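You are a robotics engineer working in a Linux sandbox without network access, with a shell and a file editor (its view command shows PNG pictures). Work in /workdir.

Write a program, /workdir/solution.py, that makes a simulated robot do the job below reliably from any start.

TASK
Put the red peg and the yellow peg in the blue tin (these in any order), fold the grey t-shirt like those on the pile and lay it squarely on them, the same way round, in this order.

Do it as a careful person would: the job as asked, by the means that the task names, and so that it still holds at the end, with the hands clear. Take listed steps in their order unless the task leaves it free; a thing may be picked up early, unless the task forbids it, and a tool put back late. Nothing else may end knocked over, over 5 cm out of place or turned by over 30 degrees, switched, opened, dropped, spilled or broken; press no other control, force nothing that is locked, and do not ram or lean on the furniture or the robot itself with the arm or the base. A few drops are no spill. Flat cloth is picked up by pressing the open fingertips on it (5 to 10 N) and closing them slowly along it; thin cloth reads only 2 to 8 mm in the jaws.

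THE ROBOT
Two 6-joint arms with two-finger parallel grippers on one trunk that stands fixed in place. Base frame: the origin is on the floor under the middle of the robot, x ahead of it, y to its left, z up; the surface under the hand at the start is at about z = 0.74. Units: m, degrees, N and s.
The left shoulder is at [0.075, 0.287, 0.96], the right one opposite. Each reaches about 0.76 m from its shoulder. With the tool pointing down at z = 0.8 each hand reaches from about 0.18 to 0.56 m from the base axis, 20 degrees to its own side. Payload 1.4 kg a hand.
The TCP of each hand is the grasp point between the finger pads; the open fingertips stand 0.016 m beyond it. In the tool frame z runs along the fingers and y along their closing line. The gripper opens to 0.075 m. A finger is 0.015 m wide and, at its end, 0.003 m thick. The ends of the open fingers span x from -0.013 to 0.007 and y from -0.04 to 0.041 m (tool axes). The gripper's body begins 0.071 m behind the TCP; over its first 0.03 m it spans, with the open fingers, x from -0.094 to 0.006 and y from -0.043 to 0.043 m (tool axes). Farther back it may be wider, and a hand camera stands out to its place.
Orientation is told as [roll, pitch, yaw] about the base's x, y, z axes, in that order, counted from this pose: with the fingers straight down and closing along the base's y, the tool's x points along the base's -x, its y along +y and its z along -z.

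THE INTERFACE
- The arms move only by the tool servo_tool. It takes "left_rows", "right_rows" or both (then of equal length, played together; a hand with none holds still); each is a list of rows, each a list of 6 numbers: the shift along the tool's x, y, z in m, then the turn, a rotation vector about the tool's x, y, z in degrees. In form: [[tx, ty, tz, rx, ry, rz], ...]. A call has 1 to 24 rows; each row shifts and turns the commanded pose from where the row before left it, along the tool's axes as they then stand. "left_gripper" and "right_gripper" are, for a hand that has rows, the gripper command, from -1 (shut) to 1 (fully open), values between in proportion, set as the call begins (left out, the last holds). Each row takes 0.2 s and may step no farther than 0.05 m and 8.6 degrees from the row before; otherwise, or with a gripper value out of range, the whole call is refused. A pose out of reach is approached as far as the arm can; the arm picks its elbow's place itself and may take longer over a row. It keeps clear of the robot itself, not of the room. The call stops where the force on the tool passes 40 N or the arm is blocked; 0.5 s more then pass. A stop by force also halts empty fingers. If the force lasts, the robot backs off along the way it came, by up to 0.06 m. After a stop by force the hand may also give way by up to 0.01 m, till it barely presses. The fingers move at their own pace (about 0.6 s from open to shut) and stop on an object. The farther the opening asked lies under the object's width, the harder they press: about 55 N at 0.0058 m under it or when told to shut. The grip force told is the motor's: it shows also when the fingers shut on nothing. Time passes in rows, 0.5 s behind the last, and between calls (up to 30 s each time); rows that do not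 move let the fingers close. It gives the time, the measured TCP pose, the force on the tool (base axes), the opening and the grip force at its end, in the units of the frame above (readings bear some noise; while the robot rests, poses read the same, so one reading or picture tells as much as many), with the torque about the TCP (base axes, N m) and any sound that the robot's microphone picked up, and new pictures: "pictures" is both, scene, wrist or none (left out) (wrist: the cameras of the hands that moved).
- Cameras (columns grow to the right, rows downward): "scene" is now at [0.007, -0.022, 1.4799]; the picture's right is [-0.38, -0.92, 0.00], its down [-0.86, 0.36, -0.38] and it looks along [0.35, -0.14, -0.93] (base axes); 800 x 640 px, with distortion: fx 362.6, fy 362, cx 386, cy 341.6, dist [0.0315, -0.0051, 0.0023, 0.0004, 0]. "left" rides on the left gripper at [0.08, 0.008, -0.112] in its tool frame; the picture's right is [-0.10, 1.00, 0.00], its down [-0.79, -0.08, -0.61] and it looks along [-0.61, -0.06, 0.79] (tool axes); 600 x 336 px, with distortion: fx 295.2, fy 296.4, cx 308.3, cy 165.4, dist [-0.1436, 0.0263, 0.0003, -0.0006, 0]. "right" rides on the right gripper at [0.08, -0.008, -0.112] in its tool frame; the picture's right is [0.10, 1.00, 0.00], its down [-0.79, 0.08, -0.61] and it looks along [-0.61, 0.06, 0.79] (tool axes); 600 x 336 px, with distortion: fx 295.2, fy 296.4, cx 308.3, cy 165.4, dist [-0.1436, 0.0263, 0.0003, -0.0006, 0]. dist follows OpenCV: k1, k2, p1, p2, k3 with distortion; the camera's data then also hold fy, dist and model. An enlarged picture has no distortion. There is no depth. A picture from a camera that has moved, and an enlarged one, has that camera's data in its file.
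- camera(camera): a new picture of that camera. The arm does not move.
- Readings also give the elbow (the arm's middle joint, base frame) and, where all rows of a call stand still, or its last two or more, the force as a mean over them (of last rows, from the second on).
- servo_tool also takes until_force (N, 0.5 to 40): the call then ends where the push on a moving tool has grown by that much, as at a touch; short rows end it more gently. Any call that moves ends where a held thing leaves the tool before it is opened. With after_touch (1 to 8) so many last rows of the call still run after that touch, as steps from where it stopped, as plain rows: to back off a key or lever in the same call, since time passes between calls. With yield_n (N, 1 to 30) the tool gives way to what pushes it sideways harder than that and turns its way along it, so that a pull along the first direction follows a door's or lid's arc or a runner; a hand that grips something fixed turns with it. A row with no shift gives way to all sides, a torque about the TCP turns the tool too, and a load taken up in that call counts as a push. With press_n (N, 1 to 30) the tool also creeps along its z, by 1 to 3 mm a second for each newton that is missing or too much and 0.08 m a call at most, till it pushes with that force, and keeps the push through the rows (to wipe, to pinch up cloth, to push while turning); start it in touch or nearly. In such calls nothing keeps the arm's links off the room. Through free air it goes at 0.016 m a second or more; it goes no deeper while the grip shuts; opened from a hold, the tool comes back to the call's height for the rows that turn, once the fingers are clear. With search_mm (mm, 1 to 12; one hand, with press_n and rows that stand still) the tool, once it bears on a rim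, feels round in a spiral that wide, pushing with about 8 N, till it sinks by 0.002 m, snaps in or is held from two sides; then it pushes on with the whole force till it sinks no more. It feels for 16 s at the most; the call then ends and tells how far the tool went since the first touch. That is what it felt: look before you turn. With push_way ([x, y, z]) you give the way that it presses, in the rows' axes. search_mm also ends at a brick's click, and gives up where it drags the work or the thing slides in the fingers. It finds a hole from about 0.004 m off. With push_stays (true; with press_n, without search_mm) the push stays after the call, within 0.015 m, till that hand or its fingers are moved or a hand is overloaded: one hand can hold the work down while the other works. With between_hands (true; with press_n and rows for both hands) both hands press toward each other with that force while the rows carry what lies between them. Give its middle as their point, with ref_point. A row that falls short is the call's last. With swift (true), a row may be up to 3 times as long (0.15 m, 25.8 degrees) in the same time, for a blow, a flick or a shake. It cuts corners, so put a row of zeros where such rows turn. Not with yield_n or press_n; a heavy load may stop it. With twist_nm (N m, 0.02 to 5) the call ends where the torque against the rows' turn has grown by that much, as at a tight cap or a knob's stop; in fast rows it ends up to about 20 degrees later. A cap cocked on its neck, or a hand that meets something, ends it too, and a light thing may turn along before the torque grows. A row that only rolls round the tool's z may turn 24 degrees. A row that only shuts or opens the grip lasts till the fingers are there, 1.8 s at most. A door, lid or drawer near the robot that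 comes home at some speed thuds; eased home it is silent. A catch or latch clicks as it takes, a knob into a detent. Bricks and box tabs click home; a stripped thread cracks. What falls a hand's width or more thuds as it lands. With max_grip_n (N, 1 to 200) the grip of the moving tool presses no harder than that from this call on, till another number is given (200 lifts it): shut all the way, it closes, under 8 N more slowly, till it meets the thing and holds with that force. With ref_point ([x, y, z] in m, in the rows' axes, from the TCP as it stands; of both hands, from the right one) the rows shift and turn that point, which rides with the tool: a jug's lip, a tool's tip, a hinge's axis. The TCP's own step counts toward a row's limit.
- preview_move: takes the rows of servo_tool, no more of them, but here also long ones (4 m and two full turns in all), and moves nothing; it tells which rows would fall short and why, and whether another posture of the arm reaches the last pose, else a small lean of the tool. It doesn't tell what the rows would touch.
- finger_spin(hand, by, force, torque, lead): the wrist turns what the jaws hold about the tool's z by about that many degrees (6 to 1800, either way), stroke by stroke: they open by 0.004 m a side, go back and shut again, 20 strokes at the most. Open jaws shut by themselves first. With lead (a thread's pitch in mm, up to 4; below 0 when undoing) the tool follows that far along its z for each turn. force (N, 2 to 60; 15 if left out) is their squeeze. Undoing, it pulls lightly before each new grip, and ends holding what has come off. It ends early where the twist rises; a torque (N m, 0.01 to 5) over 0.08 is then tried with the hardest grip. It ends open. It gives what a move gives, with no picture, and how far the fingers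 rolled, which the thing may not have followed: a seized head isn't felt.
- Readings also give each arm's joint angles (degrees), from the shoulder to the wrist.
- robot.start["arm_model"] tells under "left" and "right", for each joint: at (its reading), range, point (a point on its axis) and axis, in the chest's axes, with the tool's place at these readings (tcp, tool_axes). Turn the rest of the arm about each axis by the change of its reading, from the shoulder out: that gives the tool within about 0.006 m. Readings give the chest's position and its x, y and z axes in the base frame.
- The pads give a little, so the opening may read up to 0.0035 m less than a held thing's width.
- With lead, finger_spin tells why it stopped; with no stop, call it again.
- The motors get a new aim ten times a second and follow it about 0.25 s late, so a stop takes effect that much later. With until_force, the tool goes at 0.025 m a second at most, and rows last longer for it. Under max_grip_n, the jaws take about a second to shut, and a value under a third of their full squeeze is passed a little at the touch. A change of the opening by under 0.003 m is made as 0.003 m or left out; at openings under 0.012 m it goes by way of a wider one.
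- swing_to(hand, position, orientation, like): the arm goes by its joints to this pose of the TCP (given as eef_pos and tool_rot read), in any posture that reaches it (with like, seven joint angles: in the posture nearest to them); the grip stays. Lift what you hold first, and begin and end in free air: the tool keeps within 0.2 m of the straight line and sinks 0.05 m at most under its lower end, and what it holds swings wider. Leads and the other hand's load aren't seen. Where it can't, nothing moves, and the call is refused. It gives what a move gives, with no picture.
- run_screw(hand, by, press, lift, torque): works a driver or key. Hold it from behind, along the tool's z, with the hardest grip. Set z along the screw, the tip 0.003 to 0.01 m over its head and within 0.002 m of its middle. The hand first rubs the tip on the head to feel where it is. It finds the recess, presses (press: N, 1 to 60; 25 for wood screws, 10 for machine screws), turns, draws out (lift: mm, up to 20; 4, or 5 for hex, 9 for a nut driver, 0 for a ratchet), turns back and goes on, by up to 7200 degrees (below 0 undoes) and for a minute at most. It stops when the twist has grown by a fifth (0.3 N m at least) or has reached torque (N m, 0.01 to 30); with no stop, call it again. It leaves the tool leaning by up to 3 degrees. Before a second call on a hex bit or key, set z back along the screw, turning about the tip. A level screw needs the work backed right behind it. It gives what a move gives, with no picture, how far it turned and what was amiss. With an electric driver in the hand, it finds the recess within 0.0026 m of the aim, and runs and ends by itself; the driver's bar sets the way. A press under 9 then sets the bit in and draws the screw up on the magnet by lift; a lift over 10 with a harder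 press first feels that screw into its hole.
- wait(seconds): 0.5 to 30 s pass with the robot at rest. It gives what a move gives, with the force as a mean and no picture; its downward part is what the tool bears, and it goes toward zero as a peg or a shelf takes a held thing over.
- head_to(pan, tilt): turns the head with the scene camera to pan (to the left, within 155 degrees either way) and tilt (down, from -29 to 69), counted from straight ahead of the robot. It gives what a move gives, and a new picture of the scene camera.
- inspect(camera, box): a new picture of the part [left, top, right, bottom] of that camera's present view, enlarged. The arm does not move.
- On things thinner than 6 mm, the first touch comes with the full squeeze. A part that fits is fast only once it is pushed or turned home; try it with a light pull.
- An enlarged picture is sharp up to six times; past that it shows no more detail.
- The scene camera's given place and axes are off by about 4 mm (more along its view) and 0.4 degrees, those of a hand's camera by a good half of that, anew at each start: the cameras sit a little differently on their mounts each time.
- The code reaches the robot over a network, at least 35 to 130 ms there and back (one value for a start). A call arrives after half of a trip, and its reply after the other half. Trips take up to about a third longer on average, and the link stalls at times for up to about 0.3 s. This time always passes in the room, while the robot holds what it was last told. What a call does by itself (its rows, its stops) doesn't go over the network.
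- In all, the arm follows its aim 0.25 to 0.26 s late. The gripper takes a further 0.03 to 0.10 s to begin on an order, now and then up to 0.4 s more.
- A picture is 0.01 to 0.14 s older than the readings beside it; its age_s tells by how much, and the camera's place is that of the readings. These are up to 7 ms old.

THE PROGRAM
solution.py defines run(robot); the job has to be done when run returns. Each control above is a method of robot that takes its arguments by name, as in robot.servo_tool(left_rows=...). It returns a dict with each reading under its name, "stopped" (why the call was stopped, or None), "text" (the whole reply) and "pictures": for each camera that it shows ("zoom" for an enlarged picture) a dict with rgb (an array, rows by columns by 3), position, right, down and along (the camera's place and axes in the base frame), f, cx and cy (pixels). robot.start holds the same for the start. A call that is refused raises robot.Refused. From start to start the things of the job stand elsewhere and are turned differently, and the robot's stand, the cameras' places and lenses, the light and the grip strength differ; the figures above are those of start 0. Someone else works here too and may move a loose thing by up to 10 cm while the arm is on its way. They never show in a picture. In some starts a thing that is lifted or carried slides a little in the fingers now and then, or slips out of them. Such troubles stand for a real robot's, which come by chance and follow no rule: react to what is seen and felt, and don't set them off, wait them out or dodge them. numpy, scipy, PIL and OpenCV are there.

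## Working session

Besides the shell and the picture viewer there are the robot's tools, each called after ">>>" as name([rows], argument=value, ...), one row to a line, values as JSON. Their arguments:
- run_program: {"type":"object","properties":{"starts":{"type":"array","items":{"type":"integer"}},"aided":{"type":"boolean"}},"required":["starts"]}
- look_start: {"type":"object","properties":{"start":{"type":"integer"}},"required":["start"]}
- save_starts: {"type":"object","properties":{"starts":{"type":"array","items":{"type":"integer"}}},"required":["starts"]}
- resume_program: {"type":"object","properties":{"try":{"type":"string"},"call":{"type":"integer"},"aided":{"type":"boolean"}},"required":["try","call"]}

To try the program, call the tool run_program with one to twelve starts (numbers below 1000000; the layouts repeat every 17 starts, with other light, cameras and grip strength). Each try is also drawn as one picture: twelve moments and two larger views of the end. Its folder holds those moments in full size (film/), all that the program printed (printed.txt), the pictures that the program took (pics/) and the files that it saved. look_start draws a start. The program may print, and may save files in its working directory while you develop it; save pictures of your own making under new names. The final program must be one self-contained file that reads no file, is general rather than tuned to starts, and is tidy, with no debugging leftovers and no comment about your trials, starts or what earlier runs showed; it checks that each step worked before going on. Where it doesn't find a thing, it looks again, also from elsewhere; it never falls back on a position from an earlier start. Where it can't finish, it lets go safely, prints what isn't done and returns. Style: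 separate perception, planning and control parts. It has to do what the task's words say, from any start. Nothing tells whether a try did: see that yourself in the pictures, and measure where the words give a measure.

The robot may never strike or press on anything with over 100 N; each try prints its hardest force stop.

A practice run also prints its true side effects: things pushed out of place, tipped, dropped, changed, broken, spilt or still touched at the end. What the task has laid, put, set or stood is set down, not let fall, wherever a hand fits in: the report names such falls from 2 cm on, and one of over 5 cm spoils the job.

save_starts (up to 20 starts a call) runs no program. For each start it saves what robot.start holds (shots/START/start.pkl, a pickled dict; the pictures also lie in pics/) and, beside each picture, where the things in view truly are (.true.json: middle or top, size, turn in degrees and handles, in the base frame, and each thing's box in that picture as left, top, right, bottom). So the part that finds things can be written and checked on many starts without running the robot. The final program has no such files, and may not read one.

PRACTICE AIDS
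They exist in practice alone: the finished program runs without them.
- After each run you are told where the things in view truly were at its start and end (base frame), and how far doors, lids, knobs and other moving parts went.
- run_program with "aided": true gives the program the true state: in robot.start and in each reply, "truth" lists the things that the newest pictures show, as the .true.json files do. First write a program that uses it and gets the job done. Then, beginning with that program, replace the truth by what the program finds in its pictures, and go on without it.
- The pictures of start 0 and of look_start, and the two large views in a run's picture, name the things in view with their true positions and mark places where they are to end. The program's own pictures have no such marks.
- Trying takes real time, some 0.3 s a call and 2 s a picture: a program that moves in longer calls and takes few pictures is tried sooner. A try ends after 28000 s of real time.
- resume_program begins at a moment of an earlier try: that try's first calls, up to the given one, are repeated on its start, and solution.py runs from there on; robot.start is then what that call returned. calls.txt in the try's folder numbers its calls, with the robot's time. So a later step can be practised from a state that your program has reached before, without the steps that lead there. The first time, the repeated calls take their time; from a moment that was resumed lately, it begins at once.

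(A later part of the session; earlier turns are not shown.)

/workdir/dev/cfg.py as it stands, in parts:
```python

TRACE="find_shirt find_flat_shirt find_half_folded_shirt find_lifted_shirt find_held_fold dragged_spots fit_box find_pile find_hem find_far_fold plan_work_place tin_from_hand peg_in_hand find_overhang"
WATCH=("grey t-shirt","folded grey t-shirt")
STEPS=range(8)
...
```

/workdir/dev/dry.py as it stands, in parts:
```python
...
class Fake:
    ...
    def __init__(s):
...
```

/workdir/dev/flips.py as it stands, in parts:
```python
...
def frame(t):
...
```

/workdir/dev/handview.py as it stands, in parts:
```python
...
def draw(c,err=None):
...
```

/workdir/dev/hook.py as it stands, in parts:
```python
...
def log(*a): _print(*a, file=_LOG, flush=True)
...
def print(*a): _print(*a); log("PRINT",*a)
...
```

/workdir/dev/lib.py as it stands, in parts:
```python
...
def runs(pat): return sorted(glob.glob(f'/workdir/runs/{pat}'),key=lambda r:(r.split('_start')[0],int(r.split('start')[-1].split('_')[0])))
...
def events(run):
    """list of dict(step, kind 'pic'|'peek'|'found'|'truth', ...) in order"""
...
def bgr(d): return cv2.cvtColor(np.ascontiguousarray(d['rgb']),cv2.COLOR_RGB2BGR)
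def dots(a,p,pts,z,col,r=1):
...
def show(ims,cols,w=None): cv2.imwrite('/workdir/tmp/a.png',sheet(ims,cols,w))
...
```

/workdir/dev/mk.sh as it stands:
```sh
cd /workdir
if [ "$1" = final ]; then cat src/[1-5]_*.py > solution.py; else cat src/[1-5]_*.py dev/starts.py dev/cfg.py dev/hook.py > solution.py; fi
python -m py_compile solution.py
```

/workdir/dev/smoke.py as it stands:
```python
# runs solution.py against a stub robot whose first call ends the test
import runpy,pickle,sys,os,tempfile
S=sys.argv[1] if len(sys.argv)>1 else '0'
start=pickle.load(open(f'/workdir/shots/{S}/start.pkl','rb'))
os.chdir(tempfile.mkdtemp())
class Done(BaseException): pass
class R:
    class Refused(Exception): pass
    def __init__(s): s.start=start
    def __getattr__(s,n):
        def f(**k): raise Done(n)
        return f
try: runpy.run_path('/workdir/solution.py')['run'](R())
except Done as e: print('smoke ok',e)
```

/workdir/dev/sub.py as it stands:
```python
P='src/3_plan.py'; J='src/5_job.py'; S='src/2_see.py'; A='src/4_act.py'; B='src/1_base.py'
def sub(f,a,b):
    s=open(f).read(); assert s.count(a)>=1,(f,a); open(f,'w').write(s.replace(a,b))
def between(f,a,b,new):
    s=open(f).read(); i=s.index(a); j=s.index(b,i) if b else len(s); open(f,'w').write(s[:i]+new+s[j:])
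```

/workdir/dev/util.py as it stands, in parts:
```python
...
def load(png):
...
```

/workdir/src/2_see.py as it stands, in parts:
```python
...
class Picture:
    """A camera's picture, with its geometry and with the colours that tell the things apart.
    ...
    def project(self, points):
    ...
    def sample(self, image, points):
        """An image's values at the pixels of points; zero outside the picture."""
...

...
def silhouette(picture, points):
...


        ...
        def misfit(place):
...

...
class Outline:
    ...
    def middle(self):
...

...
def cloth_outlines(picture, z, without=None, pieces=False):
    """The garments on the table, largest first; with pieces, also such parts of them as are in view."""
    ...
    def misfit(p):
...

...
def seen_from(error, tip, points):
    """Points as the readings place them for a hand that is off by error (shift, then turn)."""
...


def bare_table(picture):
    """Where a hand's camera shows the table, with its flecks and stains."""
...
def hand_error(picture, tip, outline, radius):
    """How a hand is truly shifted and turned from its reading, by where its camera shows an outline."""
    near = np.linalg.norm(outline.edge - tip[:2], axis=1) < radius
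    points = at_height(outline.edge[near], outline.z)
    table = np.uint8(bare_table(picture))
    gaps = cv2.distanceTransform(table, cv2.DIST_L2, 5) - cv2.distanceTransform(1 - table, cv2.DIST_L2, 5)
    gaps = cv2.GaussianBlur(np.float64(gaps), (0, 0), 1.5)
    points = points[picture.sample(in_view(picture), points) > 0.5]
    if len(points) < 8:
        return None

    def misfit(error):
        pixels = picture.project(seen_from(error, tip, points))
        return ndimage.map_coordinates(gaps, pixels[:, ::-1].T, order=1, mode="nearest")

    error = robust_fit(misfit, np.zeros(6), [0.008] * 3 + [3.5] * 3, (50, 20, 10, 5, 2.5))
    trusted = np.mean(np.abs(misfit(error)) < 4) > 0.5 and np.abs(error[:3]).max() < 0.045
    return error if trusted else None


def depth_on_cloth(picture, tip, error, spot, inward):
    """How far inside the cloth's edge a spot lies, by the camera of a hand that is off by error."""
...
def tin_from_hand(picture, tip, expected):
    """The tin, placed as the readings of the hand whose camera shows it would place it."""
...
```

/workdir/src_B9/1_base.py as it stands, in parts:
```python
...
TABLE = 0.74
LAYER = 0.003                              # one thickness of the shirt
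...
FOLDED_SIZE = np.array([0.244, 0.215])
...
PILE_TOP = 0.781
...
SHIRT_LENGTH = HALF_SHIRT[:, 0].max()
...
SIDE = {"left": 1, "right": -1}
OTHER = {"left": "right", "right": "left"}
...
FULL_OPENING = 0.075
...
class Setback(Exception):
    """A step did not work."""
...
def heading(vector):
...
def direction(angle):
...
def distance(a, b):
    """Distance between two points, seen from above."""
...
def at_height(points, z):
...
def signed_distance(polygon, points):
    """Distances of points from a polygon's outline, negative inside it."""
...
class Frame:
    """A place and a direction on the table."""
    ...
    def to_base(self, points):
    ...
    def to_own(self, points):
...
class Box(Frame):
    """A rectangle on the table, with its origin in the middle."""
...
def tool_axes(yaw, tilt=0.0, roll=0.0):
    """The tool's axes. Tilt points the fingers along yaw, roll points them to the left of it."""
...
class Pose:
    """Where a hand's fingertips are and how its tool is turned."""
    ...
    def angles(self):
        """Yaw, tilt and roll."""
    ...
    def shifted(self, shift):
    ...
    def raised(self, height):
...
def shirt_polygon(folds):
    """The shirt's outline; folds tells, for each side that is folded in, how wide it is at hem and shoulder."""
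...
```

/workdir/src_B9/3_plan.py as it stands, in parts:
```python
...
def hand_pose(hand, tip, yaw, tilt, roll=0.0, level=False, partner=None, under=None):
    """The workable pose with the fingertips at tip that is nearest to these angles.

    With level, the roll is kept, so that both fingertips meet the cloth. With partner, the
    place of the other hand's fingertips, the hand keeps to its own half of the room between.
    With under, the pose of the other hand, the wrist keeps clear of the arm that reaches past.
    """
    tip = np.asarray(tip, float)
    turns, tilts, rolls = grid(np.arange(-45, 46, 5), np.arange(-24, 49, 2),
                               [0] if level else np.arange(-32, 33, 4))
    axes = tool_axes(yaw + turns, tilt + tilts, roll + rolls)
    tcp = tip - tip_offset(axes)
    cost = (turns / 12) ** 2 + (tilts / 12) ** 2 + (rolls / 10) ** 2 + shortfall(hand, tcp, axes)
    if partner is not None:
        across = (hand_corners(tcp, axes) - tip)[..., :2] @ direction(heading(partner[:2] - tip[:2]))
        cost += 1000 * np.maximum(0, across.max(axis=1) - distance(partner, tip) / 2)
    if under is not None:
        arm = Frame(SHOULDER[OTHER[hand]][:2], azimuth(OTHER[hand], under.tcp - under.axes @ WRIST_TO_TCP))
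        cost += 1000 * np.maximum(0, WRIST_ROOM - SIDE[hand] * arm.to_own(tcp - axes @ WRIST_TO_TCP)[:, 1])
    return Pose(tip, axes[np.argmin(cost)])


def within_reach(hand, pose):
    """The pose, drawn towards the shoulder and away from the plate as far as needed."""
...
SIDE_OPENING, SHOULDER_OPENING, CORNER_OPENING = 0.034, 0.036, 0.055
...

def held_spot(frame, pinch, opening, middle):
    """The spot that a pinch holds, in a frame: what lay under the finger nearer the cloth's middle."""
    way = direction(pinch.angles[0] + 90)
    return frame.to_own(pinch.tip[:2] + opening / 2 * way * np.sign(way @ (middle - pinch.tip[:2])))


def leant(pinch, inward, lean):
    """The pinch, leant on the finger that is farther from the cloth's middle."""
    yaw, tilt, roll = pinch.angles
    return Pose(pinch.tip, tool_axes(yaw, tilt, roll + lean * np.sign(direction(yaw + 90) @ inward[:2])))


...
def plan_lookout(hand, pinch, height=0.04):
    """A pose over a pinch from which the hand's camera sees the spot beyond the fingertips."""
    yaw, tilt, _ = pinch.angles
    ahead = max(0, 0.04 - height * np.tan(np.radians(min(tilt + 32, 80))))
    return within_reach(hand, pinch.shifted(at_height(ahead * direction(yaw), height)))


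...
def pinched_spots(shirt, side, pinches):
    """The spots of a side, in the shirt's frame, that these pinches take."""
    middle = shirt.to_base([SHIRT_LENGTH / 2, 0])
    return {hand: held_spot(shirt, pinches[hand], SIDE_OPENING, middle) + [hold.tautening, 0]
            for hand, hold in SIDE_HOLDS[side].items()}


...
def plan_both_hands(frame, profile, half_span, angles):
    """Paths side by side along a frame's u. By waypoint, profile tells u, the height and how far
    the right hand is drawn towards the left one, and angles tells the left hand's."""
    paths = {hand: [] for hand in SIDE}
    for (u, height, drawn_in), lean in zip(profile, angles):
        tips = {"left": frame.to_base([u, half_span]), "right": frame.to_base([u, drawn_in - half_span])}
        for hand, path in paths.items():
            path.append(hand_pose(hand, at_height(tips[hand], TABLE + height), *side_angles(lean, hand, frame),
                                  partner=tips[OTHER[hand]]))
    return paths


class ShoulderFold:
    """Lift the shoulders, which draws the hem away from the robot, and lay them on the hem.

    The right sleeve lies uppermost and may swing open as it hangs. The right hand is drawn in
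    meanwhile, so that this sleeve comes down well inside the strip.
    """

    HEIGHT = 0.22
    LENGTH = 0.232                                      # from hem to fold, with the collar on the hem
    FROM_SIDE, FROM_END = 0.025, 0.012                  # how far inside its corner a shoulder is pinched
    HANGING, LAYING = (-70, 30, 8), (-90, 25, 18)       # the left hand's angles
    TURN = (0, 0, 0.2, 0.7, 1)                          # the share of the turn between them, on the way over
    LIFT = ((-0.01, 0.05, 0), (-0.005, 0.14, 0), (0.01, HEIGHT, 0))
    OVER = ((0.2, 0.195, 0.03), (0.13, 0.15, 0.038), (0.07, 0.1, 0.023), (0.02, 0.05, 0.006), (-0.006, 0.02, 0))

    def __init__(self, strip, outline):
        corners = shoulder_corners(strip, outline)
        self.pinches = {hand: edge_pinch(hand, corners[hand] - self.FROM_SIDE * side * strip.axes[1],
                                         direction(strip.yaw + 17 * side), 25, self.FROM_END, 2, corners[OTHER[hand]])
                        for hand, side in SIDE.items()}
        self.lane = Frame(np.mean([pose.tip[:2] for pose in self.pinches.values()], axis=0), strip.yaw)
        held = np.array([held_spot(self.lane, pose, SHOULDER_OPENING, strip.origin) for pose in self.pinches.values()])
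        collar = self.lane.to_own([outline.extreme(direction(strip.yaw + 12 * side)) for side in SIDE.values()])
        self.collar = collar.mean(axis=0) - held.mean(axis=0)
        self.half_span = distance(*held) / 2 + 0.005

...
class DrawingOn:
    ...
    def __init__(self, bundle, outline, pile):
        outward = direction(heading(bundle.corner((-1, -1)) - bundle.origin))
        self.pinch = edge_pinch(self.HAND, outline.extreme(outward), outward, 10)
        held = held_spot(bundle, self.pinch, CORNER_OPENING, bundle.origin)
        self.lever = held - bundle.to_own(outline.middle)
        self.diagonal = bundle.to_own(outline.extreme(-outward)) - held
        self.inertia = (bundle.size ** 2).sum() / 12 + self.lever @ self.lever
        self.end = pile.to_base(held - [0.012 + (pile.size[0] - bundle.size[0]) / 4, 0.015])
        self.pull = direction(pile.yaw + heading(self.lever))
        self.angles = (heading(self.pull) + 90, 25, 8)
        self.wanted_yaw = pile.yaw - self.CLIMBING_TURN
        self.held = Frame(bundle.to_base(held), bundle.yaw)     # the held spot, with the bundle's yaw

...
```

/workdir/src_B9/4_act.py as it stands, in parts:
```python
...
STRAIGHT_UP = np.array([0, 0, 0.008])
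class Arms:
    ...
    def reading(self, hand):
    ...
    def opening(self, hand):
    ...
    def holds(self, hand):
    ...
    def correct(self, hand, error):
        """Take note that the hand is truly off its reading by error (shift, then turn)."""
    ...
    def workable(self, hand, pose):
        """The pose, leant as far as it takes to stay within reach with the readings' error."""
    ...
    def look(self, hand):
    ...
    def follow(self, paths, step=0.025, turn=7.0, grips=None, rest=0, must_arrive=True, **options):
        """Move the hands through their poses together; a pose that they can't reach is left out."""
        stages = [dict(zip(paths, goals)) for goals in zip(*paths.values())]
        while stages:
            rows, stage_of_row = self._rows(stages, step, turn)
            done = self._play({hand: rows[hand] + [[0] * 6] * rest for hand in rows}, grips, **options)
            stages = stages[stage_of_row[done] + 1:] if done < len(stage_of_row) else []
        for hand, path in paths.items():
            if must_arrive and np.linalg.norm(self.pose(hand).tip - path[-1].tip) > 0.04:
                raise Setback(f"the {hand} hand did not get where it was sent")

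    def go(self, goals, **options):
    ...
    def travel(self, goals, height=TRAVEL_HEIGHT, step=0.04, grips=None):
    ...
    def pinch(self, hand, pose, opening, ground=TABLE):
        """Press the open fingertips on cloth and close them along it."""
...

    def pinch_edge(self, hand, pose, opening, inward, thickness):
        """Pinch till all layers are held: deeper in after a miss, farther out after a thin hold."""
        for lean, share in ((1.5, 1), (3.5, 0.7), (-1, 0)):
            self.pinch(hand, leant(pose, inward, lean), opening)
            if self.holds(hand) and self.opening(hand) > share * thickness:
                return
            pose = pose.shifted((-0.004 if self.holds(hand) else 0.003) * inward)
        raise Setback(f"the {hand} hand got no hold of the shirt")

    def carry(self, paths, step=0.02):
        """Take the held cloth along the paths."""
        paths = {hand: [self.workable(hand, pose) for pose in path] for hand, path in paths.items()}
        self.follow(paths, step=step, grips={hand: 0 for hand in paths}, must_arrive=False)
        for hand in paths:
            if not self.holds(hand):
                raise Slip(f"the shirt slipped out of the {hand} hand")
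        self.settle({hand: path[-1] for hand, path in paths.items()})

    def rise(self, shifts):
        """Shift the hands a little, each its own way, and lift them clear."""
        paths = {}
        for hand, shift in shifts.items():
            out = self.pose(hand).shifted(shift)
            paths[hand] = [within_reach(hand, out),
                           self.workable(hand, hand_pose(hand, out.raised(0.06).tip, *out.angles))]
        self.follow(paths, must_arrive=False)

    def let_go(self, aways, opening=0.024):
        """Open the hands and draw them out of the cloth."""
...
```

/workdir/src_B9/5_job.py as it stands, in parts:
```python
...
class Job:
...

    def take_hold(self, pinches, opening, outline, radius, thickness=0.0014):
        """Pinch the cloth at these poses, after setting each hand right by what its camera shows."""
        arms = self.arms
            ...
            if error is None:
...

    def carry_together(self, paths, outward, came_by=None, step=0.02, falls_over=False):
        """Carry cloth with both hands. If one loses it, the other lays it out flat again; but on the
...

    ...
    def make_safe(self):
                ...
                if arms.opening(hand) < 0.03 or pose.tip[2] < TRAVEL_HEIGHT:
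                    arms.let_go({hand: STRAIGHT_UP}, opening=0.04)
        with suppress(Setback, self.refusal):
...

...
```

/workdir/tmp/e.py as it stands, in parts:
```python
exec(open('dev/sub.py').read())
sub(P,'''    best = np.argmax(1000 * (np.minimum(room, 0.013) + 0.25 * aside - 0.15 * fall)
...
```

```bash
cd /workdir; cat > tmp/o.py <<'E'
exec(open('/workdir/dev/lib.py').read())
r=runs('055_start14')[0]
ev=[e for e in events(r) if any('overhang' in f for f in e['found'])]
l=[l for l in open(r+'/log.txt') if l.startswith('== end')][0]
m=re.search(r'pile=Box\(\[([^\]]*)\],([-\d.]+)',l); pile=Box(np.array(m[1].split(),float),float(m[2]),FOLDED_SIZE); print(pile)
e=ev[-1]; d=load(e['file']); p=Picture(d); a=bgr(d)
for o in cloth_outlines(p,PILE_TOP): dots(a,p,o.edge,o.z,(0,0,255)); print(o.area,o.middle)
stack = np.vstack([at_height(pile.polygon, z) for z in (TABLE + 0.01, PILE_TOP + 0.015)])
cv2.polylines(a,[np.int32(silhouette(p,stack))],True,(0,255,255),1)
show([a],1)
E
python tmp/o.py
```

```text
Box(origin=array([ 0.334, -0.564]), yaw=12.2, size=array([0.244, 0.215]))
0.05891939303000271 [ 0.339 -0.58 ]
```

View /workdir/tmp/a.png

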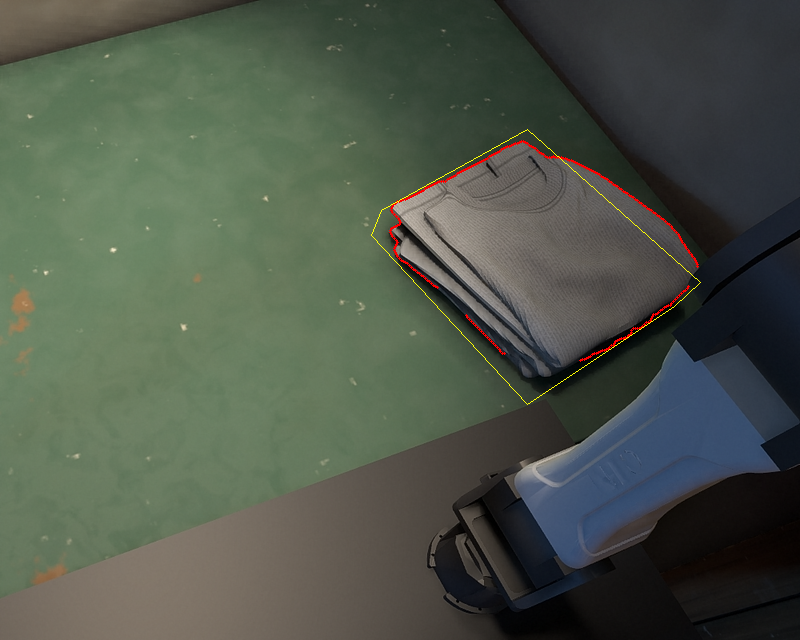

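```bash
cd /workdir; cat > dev/offs.py <<'E'
# collar's offset (mm, to the bundle's left) from the middle of the bundle's corners, at each step's start
exec(open('/workdir/dev/lib.py').read())
rows=[]
for pat in sys.argv[1:]:
  for r in runs(pat):
    step=None; first={}; cur=None
    for l in open(r+'/log.txt'):
        if l.startswith('=='):
            step=l.split()[1].strip(';'); first[step]=cur
        if l.startswith('      T'):
            t=[x for x in eval('['+l[8:].replace(') (','),(')+']') if x[0]=='grey t-shirt']
            if t: cur=t[0]
    first['end']=cur
    if '7' not in first: continue
    row=[]
    for s in ('4','5','6','7','end'):
        t=first[s]; c=np.array(t[4])[:,:2]; n=np.array(t[2][:2]); mid=c.mean(0)
        o=np.argsort(np.linalg.norm(c-n,axis=1)); near,far=c[o[:2]],c[o[2:]]
        u=near.mean(0)-far.mean(0); F=Frame(near.mean(0),heading(u)); own=np.array(t[1])[:,:2]
        row+=[1000*F.to_own(n)[1],1000*F.to_own(own[:2].mean(0))[1],1000*distance(*near)]
    rows.append(row); print(r.split('/')[-1].replace('_start',':').ljust(7),' | '.join(' '.join(f'{x:4.0f}' for x in row[i:i+3]) for i in range(0,15,3)))
for f in (np.mean,np.std): print(f.__name__.ljust(7),' | '.join(' '.join(f'{x:4.0f}' for x in f(rows,0)[i:i+3]) for i in range(0,15,3)))
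E
echo "neck v, hem-mid v, width at: strip | folded | turned | beside | end"; python dev/offs.py '050_start*' '055_start*'; python dev/stages.py '055_start*' 0.17 0.00115 end:0 5 2>&1 | tail -3
```

```text
neck v, hem-mid v, width at: strip | folded | turned | beside | end
050:0      5    0  199 |   -3   -3  203 |   -5   -3  206 |   -4   -1  210 |  -10   -3  202
050:2      8   23  188 |  -12   -8  206 |   -6   -6  203 |   -3   -5  209 |  -13   -8  199
050:4      0    4  192 |   -4   -2  207 |    2   -1  207 |    2   -1  210 |  -13   -9  196
050:5      4   -3  199 |   -3   -1  208 |   -2   -1  211 |   -4   -1  214 |  -11   -2  206
050:7     -9    9  210 |   13   -5  202 |   19   -2  205 |   19   -3  207 |    3   -3  198
050:8      4    5  198 |  -12   -7  204 |  -10   -7  204 |   -9   -6  207 |  -18   -7  202
050:12    -2   11  187 |  -12   -9  207 |  -16  -12  208 |  -15  -11  210 |  -25  -13  208
050:17     1    1  189 |  -11   -0  206 |   -9   -1  206 |   -8   -0  208 |  -13   -3  202
050:22     0   -3  210 |    4    1  210 |    5   -0  211 |    5   -0  212 |   -2   -2  202
050:24     4    5  202 |   -4   -3  205 |    2   -0  204 |    2   -0  204 |   -6   -2  198
050:36     3    2  198 |   -1   -6  215 |    2   -6  214 |    1   -5  216 |   -5   -5  203
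050:39     2    2  196 |    3   -6  203 |    9   -5  205 |    8   -4  205 |    1   -3  198
055:1     -1   -0  192 |    2   -0  210 |   -3   -1  213 |   -3   -1  212 |  -12   -1  211
055:3      0   -2  190 |   -4    3  201 |  -10    0  205 |   -8   -0  206 |  -19   -1  207
055:10     0    1  192 |   -7   -3  208 |   -7   -3  211 |   -7   -3  211 |  -15   -3  210
055:11     9   -4  168 |   -7    1  203 |   -3    1  195 |   -2    1  201 |  -12   -2  200
055:13     1  -12  185 |   -2   -9  204 |   -2   -8  198 |   -1   -8  201 |   -8   -8  202
055:14     1   13  188 |  -14    3  197 |  -14    4  200 |  -15    4  202 |  -26    2  201
055:15     6    1  195 |  -10   -0  204 |   -6    1  205 |   -6    0  205 |   -9    1  202
055:16     2   -3  198 |  -14    3  212 |  -14    1  210 |  -13    1  210 |  -18    1  210
055:25     4    6  182 |    2   -6  212 |    6   -5  210 |    6   -6  208 |  -15   -8  201
055:41     4    2  192 |   -3   -1  201 |    0   -0  198 |    1    0  199 |   -9   -4  201
mean       2    3  193 |   -5   -3  206 |   -3   -2  206 |   -3   -2  208 |  -12   -4  203
std        4    7    9 |    7    4    4 |    8    4    5 |    8    3    4 |    7    4    4
```

View /workdir/tmp/a.png

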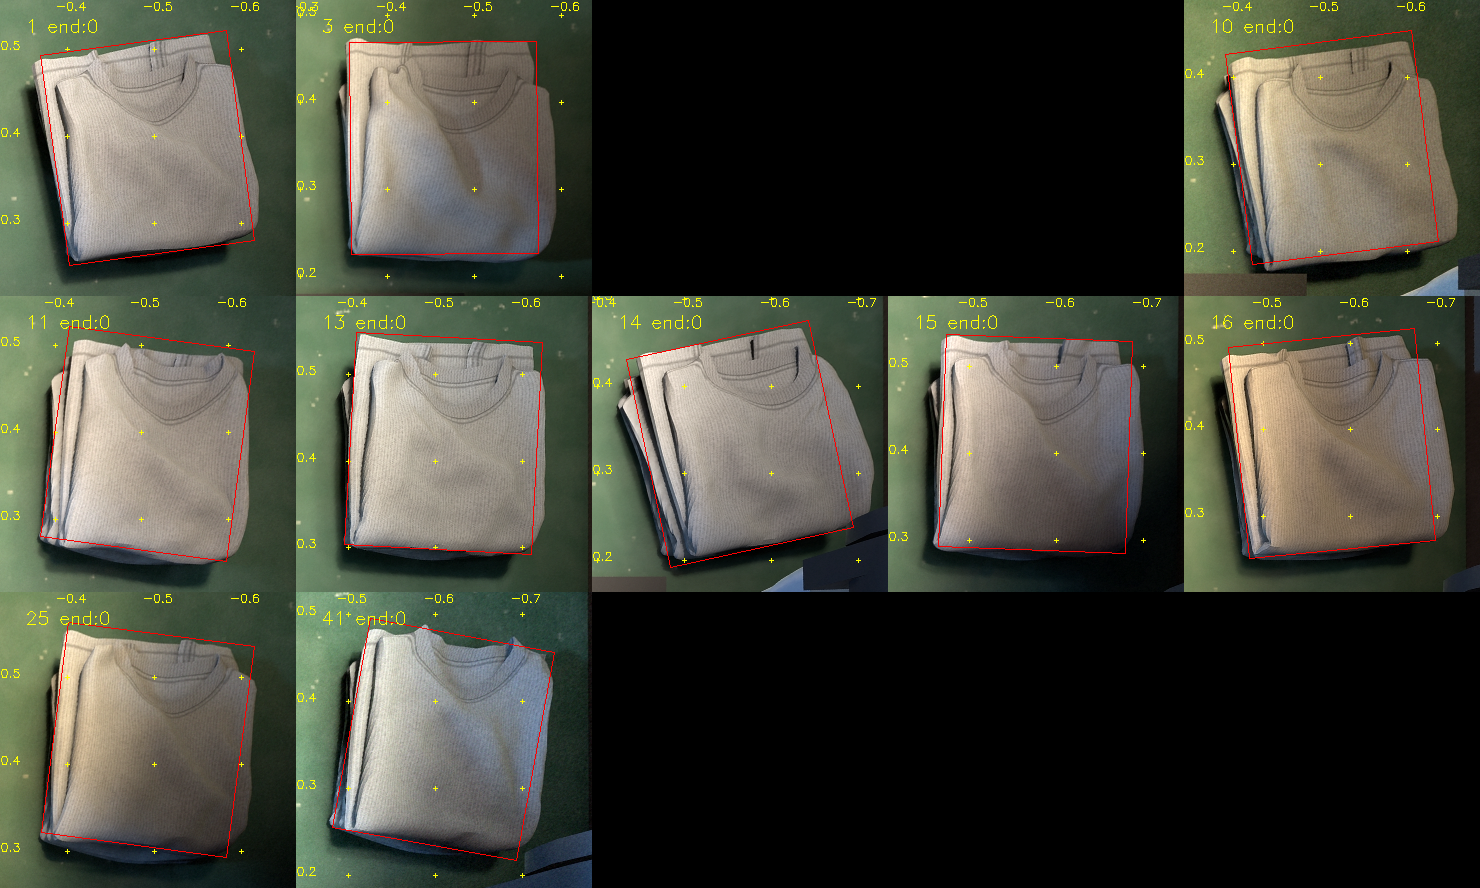

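```bash
cd /workdir; python - <<'E'
exec(open('dev/sub.py').read())
sub(S,"trusted = np.mean(np.abs(misfit(error)) < 4) > 0.5 and","trusted = np.mean(np.abs(misfit(error)) < 4) > 0.6 and")
sub(S,"for z in (TABLE + 0.01, PILE_TOP + 0.015)])","for z in (TABLE + 0.01, PILE_TOP + 0.03)])")
sub(P,"ahead = max(0, 0.04 - height","ahead = max(0, 0.025 - height")
sub(P,"across.max(axis=1) - distance(partner, tip) / 2)","across.max(axis=1) + 0.008 - distance(partner, tip) / 2)")
sub(P,'''def leant(pinch, inward, lean):
    """The pinch, leant on the finger that is farther from the cloth's middle."""
    yaw, tilt, roll = pinch.angles
    return Pose(pinch.tip, tool_axes(yaw, tilt, roll + lean * np.sign(direction(yaw + 90) @ inward[:2])))
''','''def leant(pinch, inward, lean):
    """The pinch, leant on the finger that is farther from the cloth's middle."""
    yaw, tilt, roll = pinch.angles
    return Pose(pinch.tip, tool_axes(yaw, tilt, roll + lean * np.sign(direction(yaw + 90) @ inward)))
''')
sub(P,'''def held_spot(frame, pinch, opening, middle):
    """The spot that a pinch holds, in a frame: what lay under the finger nearer the cloth's middle."""
    way = direction(pinch.angles[0] + 90)
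    return frame.to_own(pinch.tip[:2] + opening / 2 * way * np.sign(way @ (middle - pinch.tip[:2])))
''','''def inward_way(pinch, middle):
    """The way along a pinch's closing line that leads onto the cloth with that middle."""
    way = direction(pinch.angles[0] + 90)
    return way * np.sign(way @ (middle - pinch.tip[:2]))


def held_spot(frame, pinch, opening, middle):
    """The spot that a pinch holds, in a frame: what lay under the finger nearer the cloth's middle."""
    return frame.to_own(pinch.tip[:2] + opening / 2 * inward_way(pinch, middle))
''')
sub(P,'''    """Paths side by side along a frame's u. By waypoint, profile tells u, the height and how far
    the right hand is drawn towards the left one, and angles tells the left hand's."""
    paths = {hand: [] for hand in SIDE}
    for (u, height, drawn_in), lean in zip(profile, angles):
        tips = {"left": frame.to_base([u, half_span]), "right": frame.to_base([u, drawn_in - half_span])}
''','''    """Paths side by side along a frame's u. By waypoint, profile tells u, the height and how far
    the left and the right hand are shifted along v, and angles tells the left hand's."""
    paths = {hand: [] for hand in SIDE}
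    for (u, height, left, right), lean in zip(profile, angles):
        tips = {"left": frame.to_base([u, left + half_span]), "right": frame.to_base([u, right - half_span])}
''')
sub(P,'''    meanwhile, so that this sleeve comes down well inside the strip.
''','''    meanwhile, so that this sleeve comes down well inside the strip. The shoulders are laid a
    little to the right, as the top layer shifts the other way when it is drawn onto the pile.
''')
between(P,"    LIFT = ((","    def __init__(self, strip, outline):",'''    LIFT = ((-0.01, 0.05, 0, 0), (-0.005, 0.14, 0, 0), (0.01, HEIGHT, 0, 0))
    OVER = ((0.2, 0.195, -0.002, 0.03), (0.13, 0.15, -0.003, 0.036), (0.07, 0.1, -0.006, 0.019),
            (0.02, 0.05, -0.009, -0.002), (-0.006, 0.02, -0.009, -0.009))

''')
between(A,"    def pinch_edge(","    def carry(self","")
sub(A,'''        """Shift the hands a little, each its own way, and lift them clear."""
        paths = {}
        for hand, shift in shifts.items():
            out = self.pose(hand).shifted(shift)
            paths[hand] = [within_reach(hand, out),
                           self.workable(hand, hand_pose(hand, out.raised(0.06).tip, *out.angles))]
''','''        """Shift the hands a little, each its own way, and lift them clear of the work and of each other."""
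        paths = {}
        for hand, shift in shifts.items():
            out = self.pose(hand).shifted(shift)
            apart = 0.02 * (len(shifts) - 1) * direction(heading(out.tip - self.pose(OTHER[hand]).tip))
            up = hand_pose(hand, out.tip + at_height(apart, 0.06), *out.angles)
            paths[hand] = [within_reach(hand, out), self.workable(hand, up)]
''')
sub(A,'''                raise Setback(f"the {hand} hand did not get where it was sent")''','''                raise Setback(self.reply["stopped"] or f"the {hand} hand did not get where it was sent")''')
between(J,"    def take_hold(","    def carry_together(",'''    def set_hand_right(self, hand, pose, opening, outline, radius):
        """Find the hand's error by where its camera shows the outline from over the pose; return the picture too."""
        arms = self.arms
        for height in (0.04, 0.08):
            arms.travel({hand: plan_lookout(hand, pose, height)}, grips={hand: opening})
            picture = arms.look(hand)
            error = hand_error(picture, arms.reading(hand).tip, outline, radius)
            if error is not None:
                arms.correct(hand, error)
                return error, picture
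        raise Setback("the shirt is not where it was seen")

    def pinch_edge(self, hand, pose, opening, outline, radius, thickness):
        """Pinch till all layers are held, following the edge where it has been pushed in."""
        arms, inward = self.arms, inward_way(pose, outline.middle)
        error, picture = self.set_hand_right(hand, pose, opening, outline, radius)
        for lean, share in ((1.5, 1), (3.5, 0.7), (-1, 0)):
            if picture is None:
                arms.go({hand: plan_lookout(hand, pose)}, grips={hand: opening})
                picture = arms.look(hand)
            depth = depth_on_cloth(picture, arms.reading(hand).tip, error, pose.tip, inward)
            if depth is not None and depth < 0.005:
                pose = pose.shifted(at_height((0.01 - depth) * inward, 0))
            arms.pinch(hand, leant(pose, inward, lean), opening)
            if arms.holds(hand) and arms.opening(hand) > share * thickness:
                return
            pose, picture = pose.shifted(at_height((-0.003 if arms.holds(hand) else 0.003) * inward, 0)), None
            arms.let_go({hand: STRAIGHT_UP}, opening=0.013)
        raise Setback(f"the {hand} hand got no hold of the shirt")

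    def take_hold(self, pinches, opening, outline, radius, thickness=0.0014):
        for hand, pose in pinches.items():
            self.pinch_edge(hand, pose, opening, outline, radius, thickness)

''')
sub(J,"arms.let_go({hand: STRAIGHT_UP}, opening=0.04)","arms.let_go({hand: STRAIGHT_UP}, opening=min(arms.opening(hand) + 0.016, FULL_OPENING))")
E
sed -i 's/TRACE="find_shirt/TRACE="depth_on_cloth find_shirt/' dev/cfg_plain.py; cp dev/cfg_plain.py dev/cfg.py; sh dev/mk.sh; python dev/smoke.py 7; cat dev/dry.py | head -40
```

```text
smoke ok servo_tool
# dry run of the cloth steps with a perfect fake robot and made-up outlines
import sys,pickle,glob; sys.path.insert(0,'/workdir/dev')
for f in sorted(glob.glob('/workdir/src/[1-5]_*.py')): exec(open(f).read())
exec(open('/workdir/dev/cfg.py').read())
np.set_printoptions(precision=3,suppress=True,linewidth=200)
S=int(sys.argv[1]); which=lambda job:S
class Fake:
    class Refused(Exception): pass
    def __init__(s):
        s.p={h:[PARKED[h].tcp,PARKED[h].axes] for h in SIDE}; s.w={h:0.075 for h in SIDE}; s.start=s.rep()
    def rep(s):
        r=dict(stopped=None,text='',pictures={})
        for h,(t,a) in s.p.items():
            r[h+'_eef_pos']=t; r[h+'_tool_rot']=Rotation.from_matrix(a@TOOL_DOWN).as_euler('xyz',degrees=True); r[h+'_grip_width']=s.w[h]; r[h+'_ft_force']=[0,0,0]; r[h+'_grasp_force']=10
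        return r
    def servo_tool(s,**k):
        for h in SIDE:
            if h+'_gripper' in k: s.w[h]=max(0.0045,(k[h+'_gripper']+1)/2*0.075)
            for row in k.get(h+'_rows',[]):
                t,a=s.p[h]; s.p[h]=[t+a@row[:3],a@Rotation.from_rotvec(row[3:],degrees=True).as_matrix()]
        return s.rep()
def dense(poly,z=0.745):
    c=np.linspace(poly,np.roll(poly,-1,axis=0),60,endpoint=False).transpose(1,0,2).reshape(-1,2); return Outline(c,c,z)
log=print; PEEK=lambda *a:None; job=Job(Fake()); SETUP(job)
find_lifted_shirt=lambda p,place,*a:place; find_held_fold=lambda p,s,side,f:f[side]+0.001; find_far_fold=lambda *a:np.array([0.233,0.233]); hand_error=lambda *a:np.array([0.002,0,0,1,0,0.]); find_trailing_corner=lambda p,e,q:e+[0,0.01]; find_hem=lambda *a:None
job.arms.look=lambda h:None; job.eyes.close_up=lambda *a:None
_f=Arms.follow
def follow(self,paths,**k):
    if len(next(iter(paths.values())))in range(2,9) and 'turn' not in k or 'press_n' in k:
        for h,p in paths.items(): print('  ',h[0],*[f"{np.round(q.tip,2)}{tuple(q.angles.round().astype(int).tolist())}{'!%d'%shortfall(h,q.tcp,q.axes) if shortfall(h,q.tcp,q.axes)>1 else ''}" for q in p])
    _f(self,paths,**k)
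Arms.follow=follow
yc=float(sys.argv[2]); x0=float(sys.argv[3])
job.tin=Box(np.array(eval(sys.argv[5]) if len(sys.argv)>5 else [0.688,yc+0.31]),-20,TIN_INSIDE)
_pi=Arms.pinch
def pi(self,h,p,*a,**k):
    print('   PINCH',h[0],p.tip,p.angles.round(),shortfall(h,p.tcp,p.axes).round(1)); return _pi(self,h,p,*a,**k)
Arms.pinch=pi
state=dict(k=0,box=None)
_pa=Arms.push_along
```

```bash
cd /workdir; python - <<'E'
exec(open('dev/sub.py').read())
between(S,"def depth_on_cloth(","def tin_from_hand(",'''def depth_on_cloth(picture, tip, error, spot, inward):
    """How far inside the cloth's edge a spot lies, by the camera of a hand that is off by error."""
    table, steps, depths = bare_table(picture), np.arange(-0.03, 0.065, 0.001), []
    for aside in (-0.005, 0, 0.005):
        line = Frame(spot[:2], heading(inward)).to_base(np.c_[steps, np.full(len(steps), aside)])
        bare = picture.sample(table, seen_from(error, tip, at_height(line, TABLE + LAYER))) > 0.5
        edges = [steps[i] for i in range(len(steps) - 15) if bare[i] and not bare[i + 1:i + 16].any()]
        if edges:
            depths.append(-min(edges, key=abs))
    return float(np.median(depths)) if depths else None


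''')
E
sed -i 's/job.arms.look=lambda h:None;/job.arms.look=lambda h:0; depth_on_cloth=lambda *a:0.01;/' dev/dry.py; python dev/dry.py 7 -0.23 0.184 2>&1 | grep -c '!' ; python dev/dry.py 7 -0.23 0.184 2>&1 | grep -E "Error|Trace|!|rror" | cut -c1-220 | head; python dev/depths.py '050_start*' '055_start*'; python tmp/d.py | grep -A1 share | grep depth; sh dev/mk.sh; python dev/smoke.py 7
```

```text
2
   l [ 0.24 -0.14  0.74](-15, -7, 1)!4
   l [ 0.58 -0.04  0.75](-68, 41, -4)!2
176
   depth [-8, -6, -5, -2, -2, 8, 8, 8, 8, 9, 9, 9, 9, 9, 9, 9, 9, 10, 11, 11, 11, 11, 11, 12, 12, 13, 15]
   depth [-30, -30, -24, -20, 10, 12, 12, 12, 12, 12, 13, 13, 13, 13, 13, 13, 13, 13, 14, 14, 14, 15, 15, 15, 15, 16, 16]
   depth [-99, -99, 5, 5, 6, 7, 7, 7, 7, 8, 8, 8, 8, 8, 8, 8, 9, 9, 9, 9, 10, 10, 10]
   depth [6, 7, 8, 9, 9, 9, 10, 10, 10, 10, 11, 11, 12, 12, 12, 12, 12, 12, 12, 13, 13, 13, 14]
   depth [14, 15, 16, 17, 18, 18, 19, 19, 19, 22, 22, 22, 22, 23, 23, 24, 24, 25, 25, 26, 27, 28]
   depth [12, 13, 13, 14, 14, 16, 17, 17, 20, 20, 20, 21, 21, 22, 22, 23, 23, 23, 23, 23, 24, 25]
   depth [10, 10, 10, 11, 11, 12, 12, 12, 12, 13, 13, 13, 13, 13, 14, 14, 14, 14, 14, 15, 15, 16]
smoke ok servo_tool
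```

```bash
cd /workdir; cat > tmp/e.py <<'E'
exec(open('/workdir/dev/handview.py').read().split("if __name__")[0])
import pickle
C=pickle.load(open('/workdir/tmp/depths.pkl','rb'))
S=[c for c in C if c['step']=='3' and c['hand']=='left' and 'spot' in c]
S=sorted(S,key=lambda c:-1 if c['depth'] is None else c['depth'])[:4]
ims=[]
for c in S:
    a=draw(c,c['err']); p=Picture(load(c['file']))
    line=at_height(c['spot'][:2]+np.arange(-0.03,0.065,0.002)[:,None]*c['way'],0.743)
    for q in p.project(seen_from(c['err'],c['tip'],line)): cv2.circle(a,tuple(map(int,q)),1,(255,0,255),-1)
    print(c['name'],c['depth'],c['err'],c['w']); ims.append(a)
show(ims,2)
E
python tmp/e.py
```

```text
050:2 None [ 0.012  0.016 -0.004 -1.808  0.636 -1.493] [2.8]
055:13 None [-0.003  0.004 -0.003 -3.912 -1.712 -2.311] [3.2]
050:5 0.004999999999999977 [ 0.006  0.021 -0.007  1.37   1.412 -1.726] [2.7]
050:12 0.004999999999999977 [-0.015 -0.    -0.007 -2.158 -2.242 -2.77 ] [1.9]
```

View /workdir/tmp/a.png

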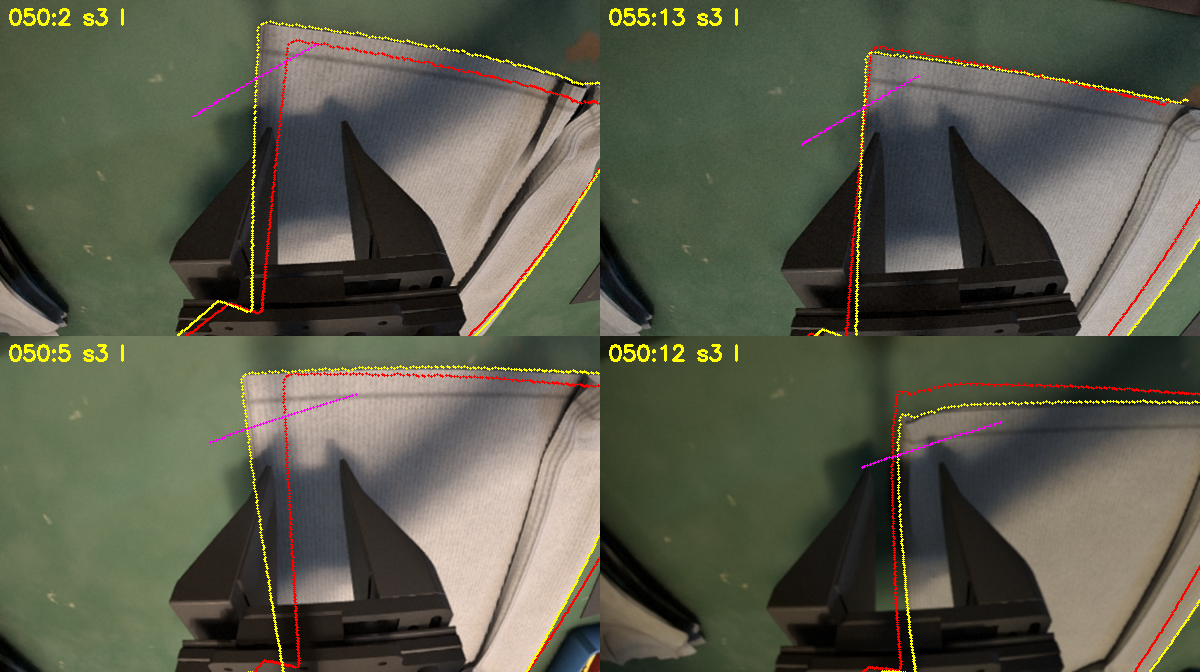

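```bash
cd /workdir; python - <<'E'
exec(open('dev/sub.py').read())
between(P,"def inward_way(","def leant(",'''def inward_way(pinch, polygon):
    """The way along a pinch's closing line that leads onto the cloth with that outline."""
    way = direction(pinch.angles[0] + 90)
    behind, ahead = signed_distance(polygon, [pinch.tip[:2] - 0.025 * way, pinch.tip[:2] + 0.025 * way])
    return way if ahead < behind else -way


def held_spot(frame, pinch, opening, polygon):
    """The spot that a pinch holds, in a frame: what lay under the finger farther in on the cloth."""
    return frame.to_own(pinch.tip[:2] + opening / 2 * inward_way(pinch, polygon))


''')
sub(P,'''"""The pinch, leant on the finger that is farther from the cloth's middle."""''','''"""The pinch, leant on its outer finger."""''')
sub(P,'''    middle = shirt.to_base([SHIRT_LENGTH / 2, 0])
    return {hand: held_spot(shirt, pinches[hand], SIDE_OPENING, middle)''','''    polygon = shirt.to_base(shirt_polygon({}))
    return {hand: held_spot(shirt, pinches[hand], SIDE_OPENING, polygon)''')
sub(P,"held_spot(self.lane, pose, SHOULDER_OPENING, strip.origin)","held_spot(self.lane, pose, SHOULDER_OPENING, outline.contour)")
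sub(P,"held_spot(bundle, self.pinch, CORNER_OPENING, bundle.origin)","held_spot(bundle, self.pinch, CORNER_OPENING, outline.contour)")
sub(J,"inward_way(pose, outline.middle)","inward_way(pose, outline.contour)")
E
python dev/dry.py 7 -0.23 0.184 2>&1 | grep -E "Error|Trace|!|rror" | cut -c1-220 | head;  sh dev/mk.sh; python dev/smoke.py 7
```

```text
   l [ 0.24 -0.14  0.74](-15, -7, 1)!4
   l [ 0.58 -0.04  0.75](-68, 41, -4)!2
smoke ok servo_tool
```

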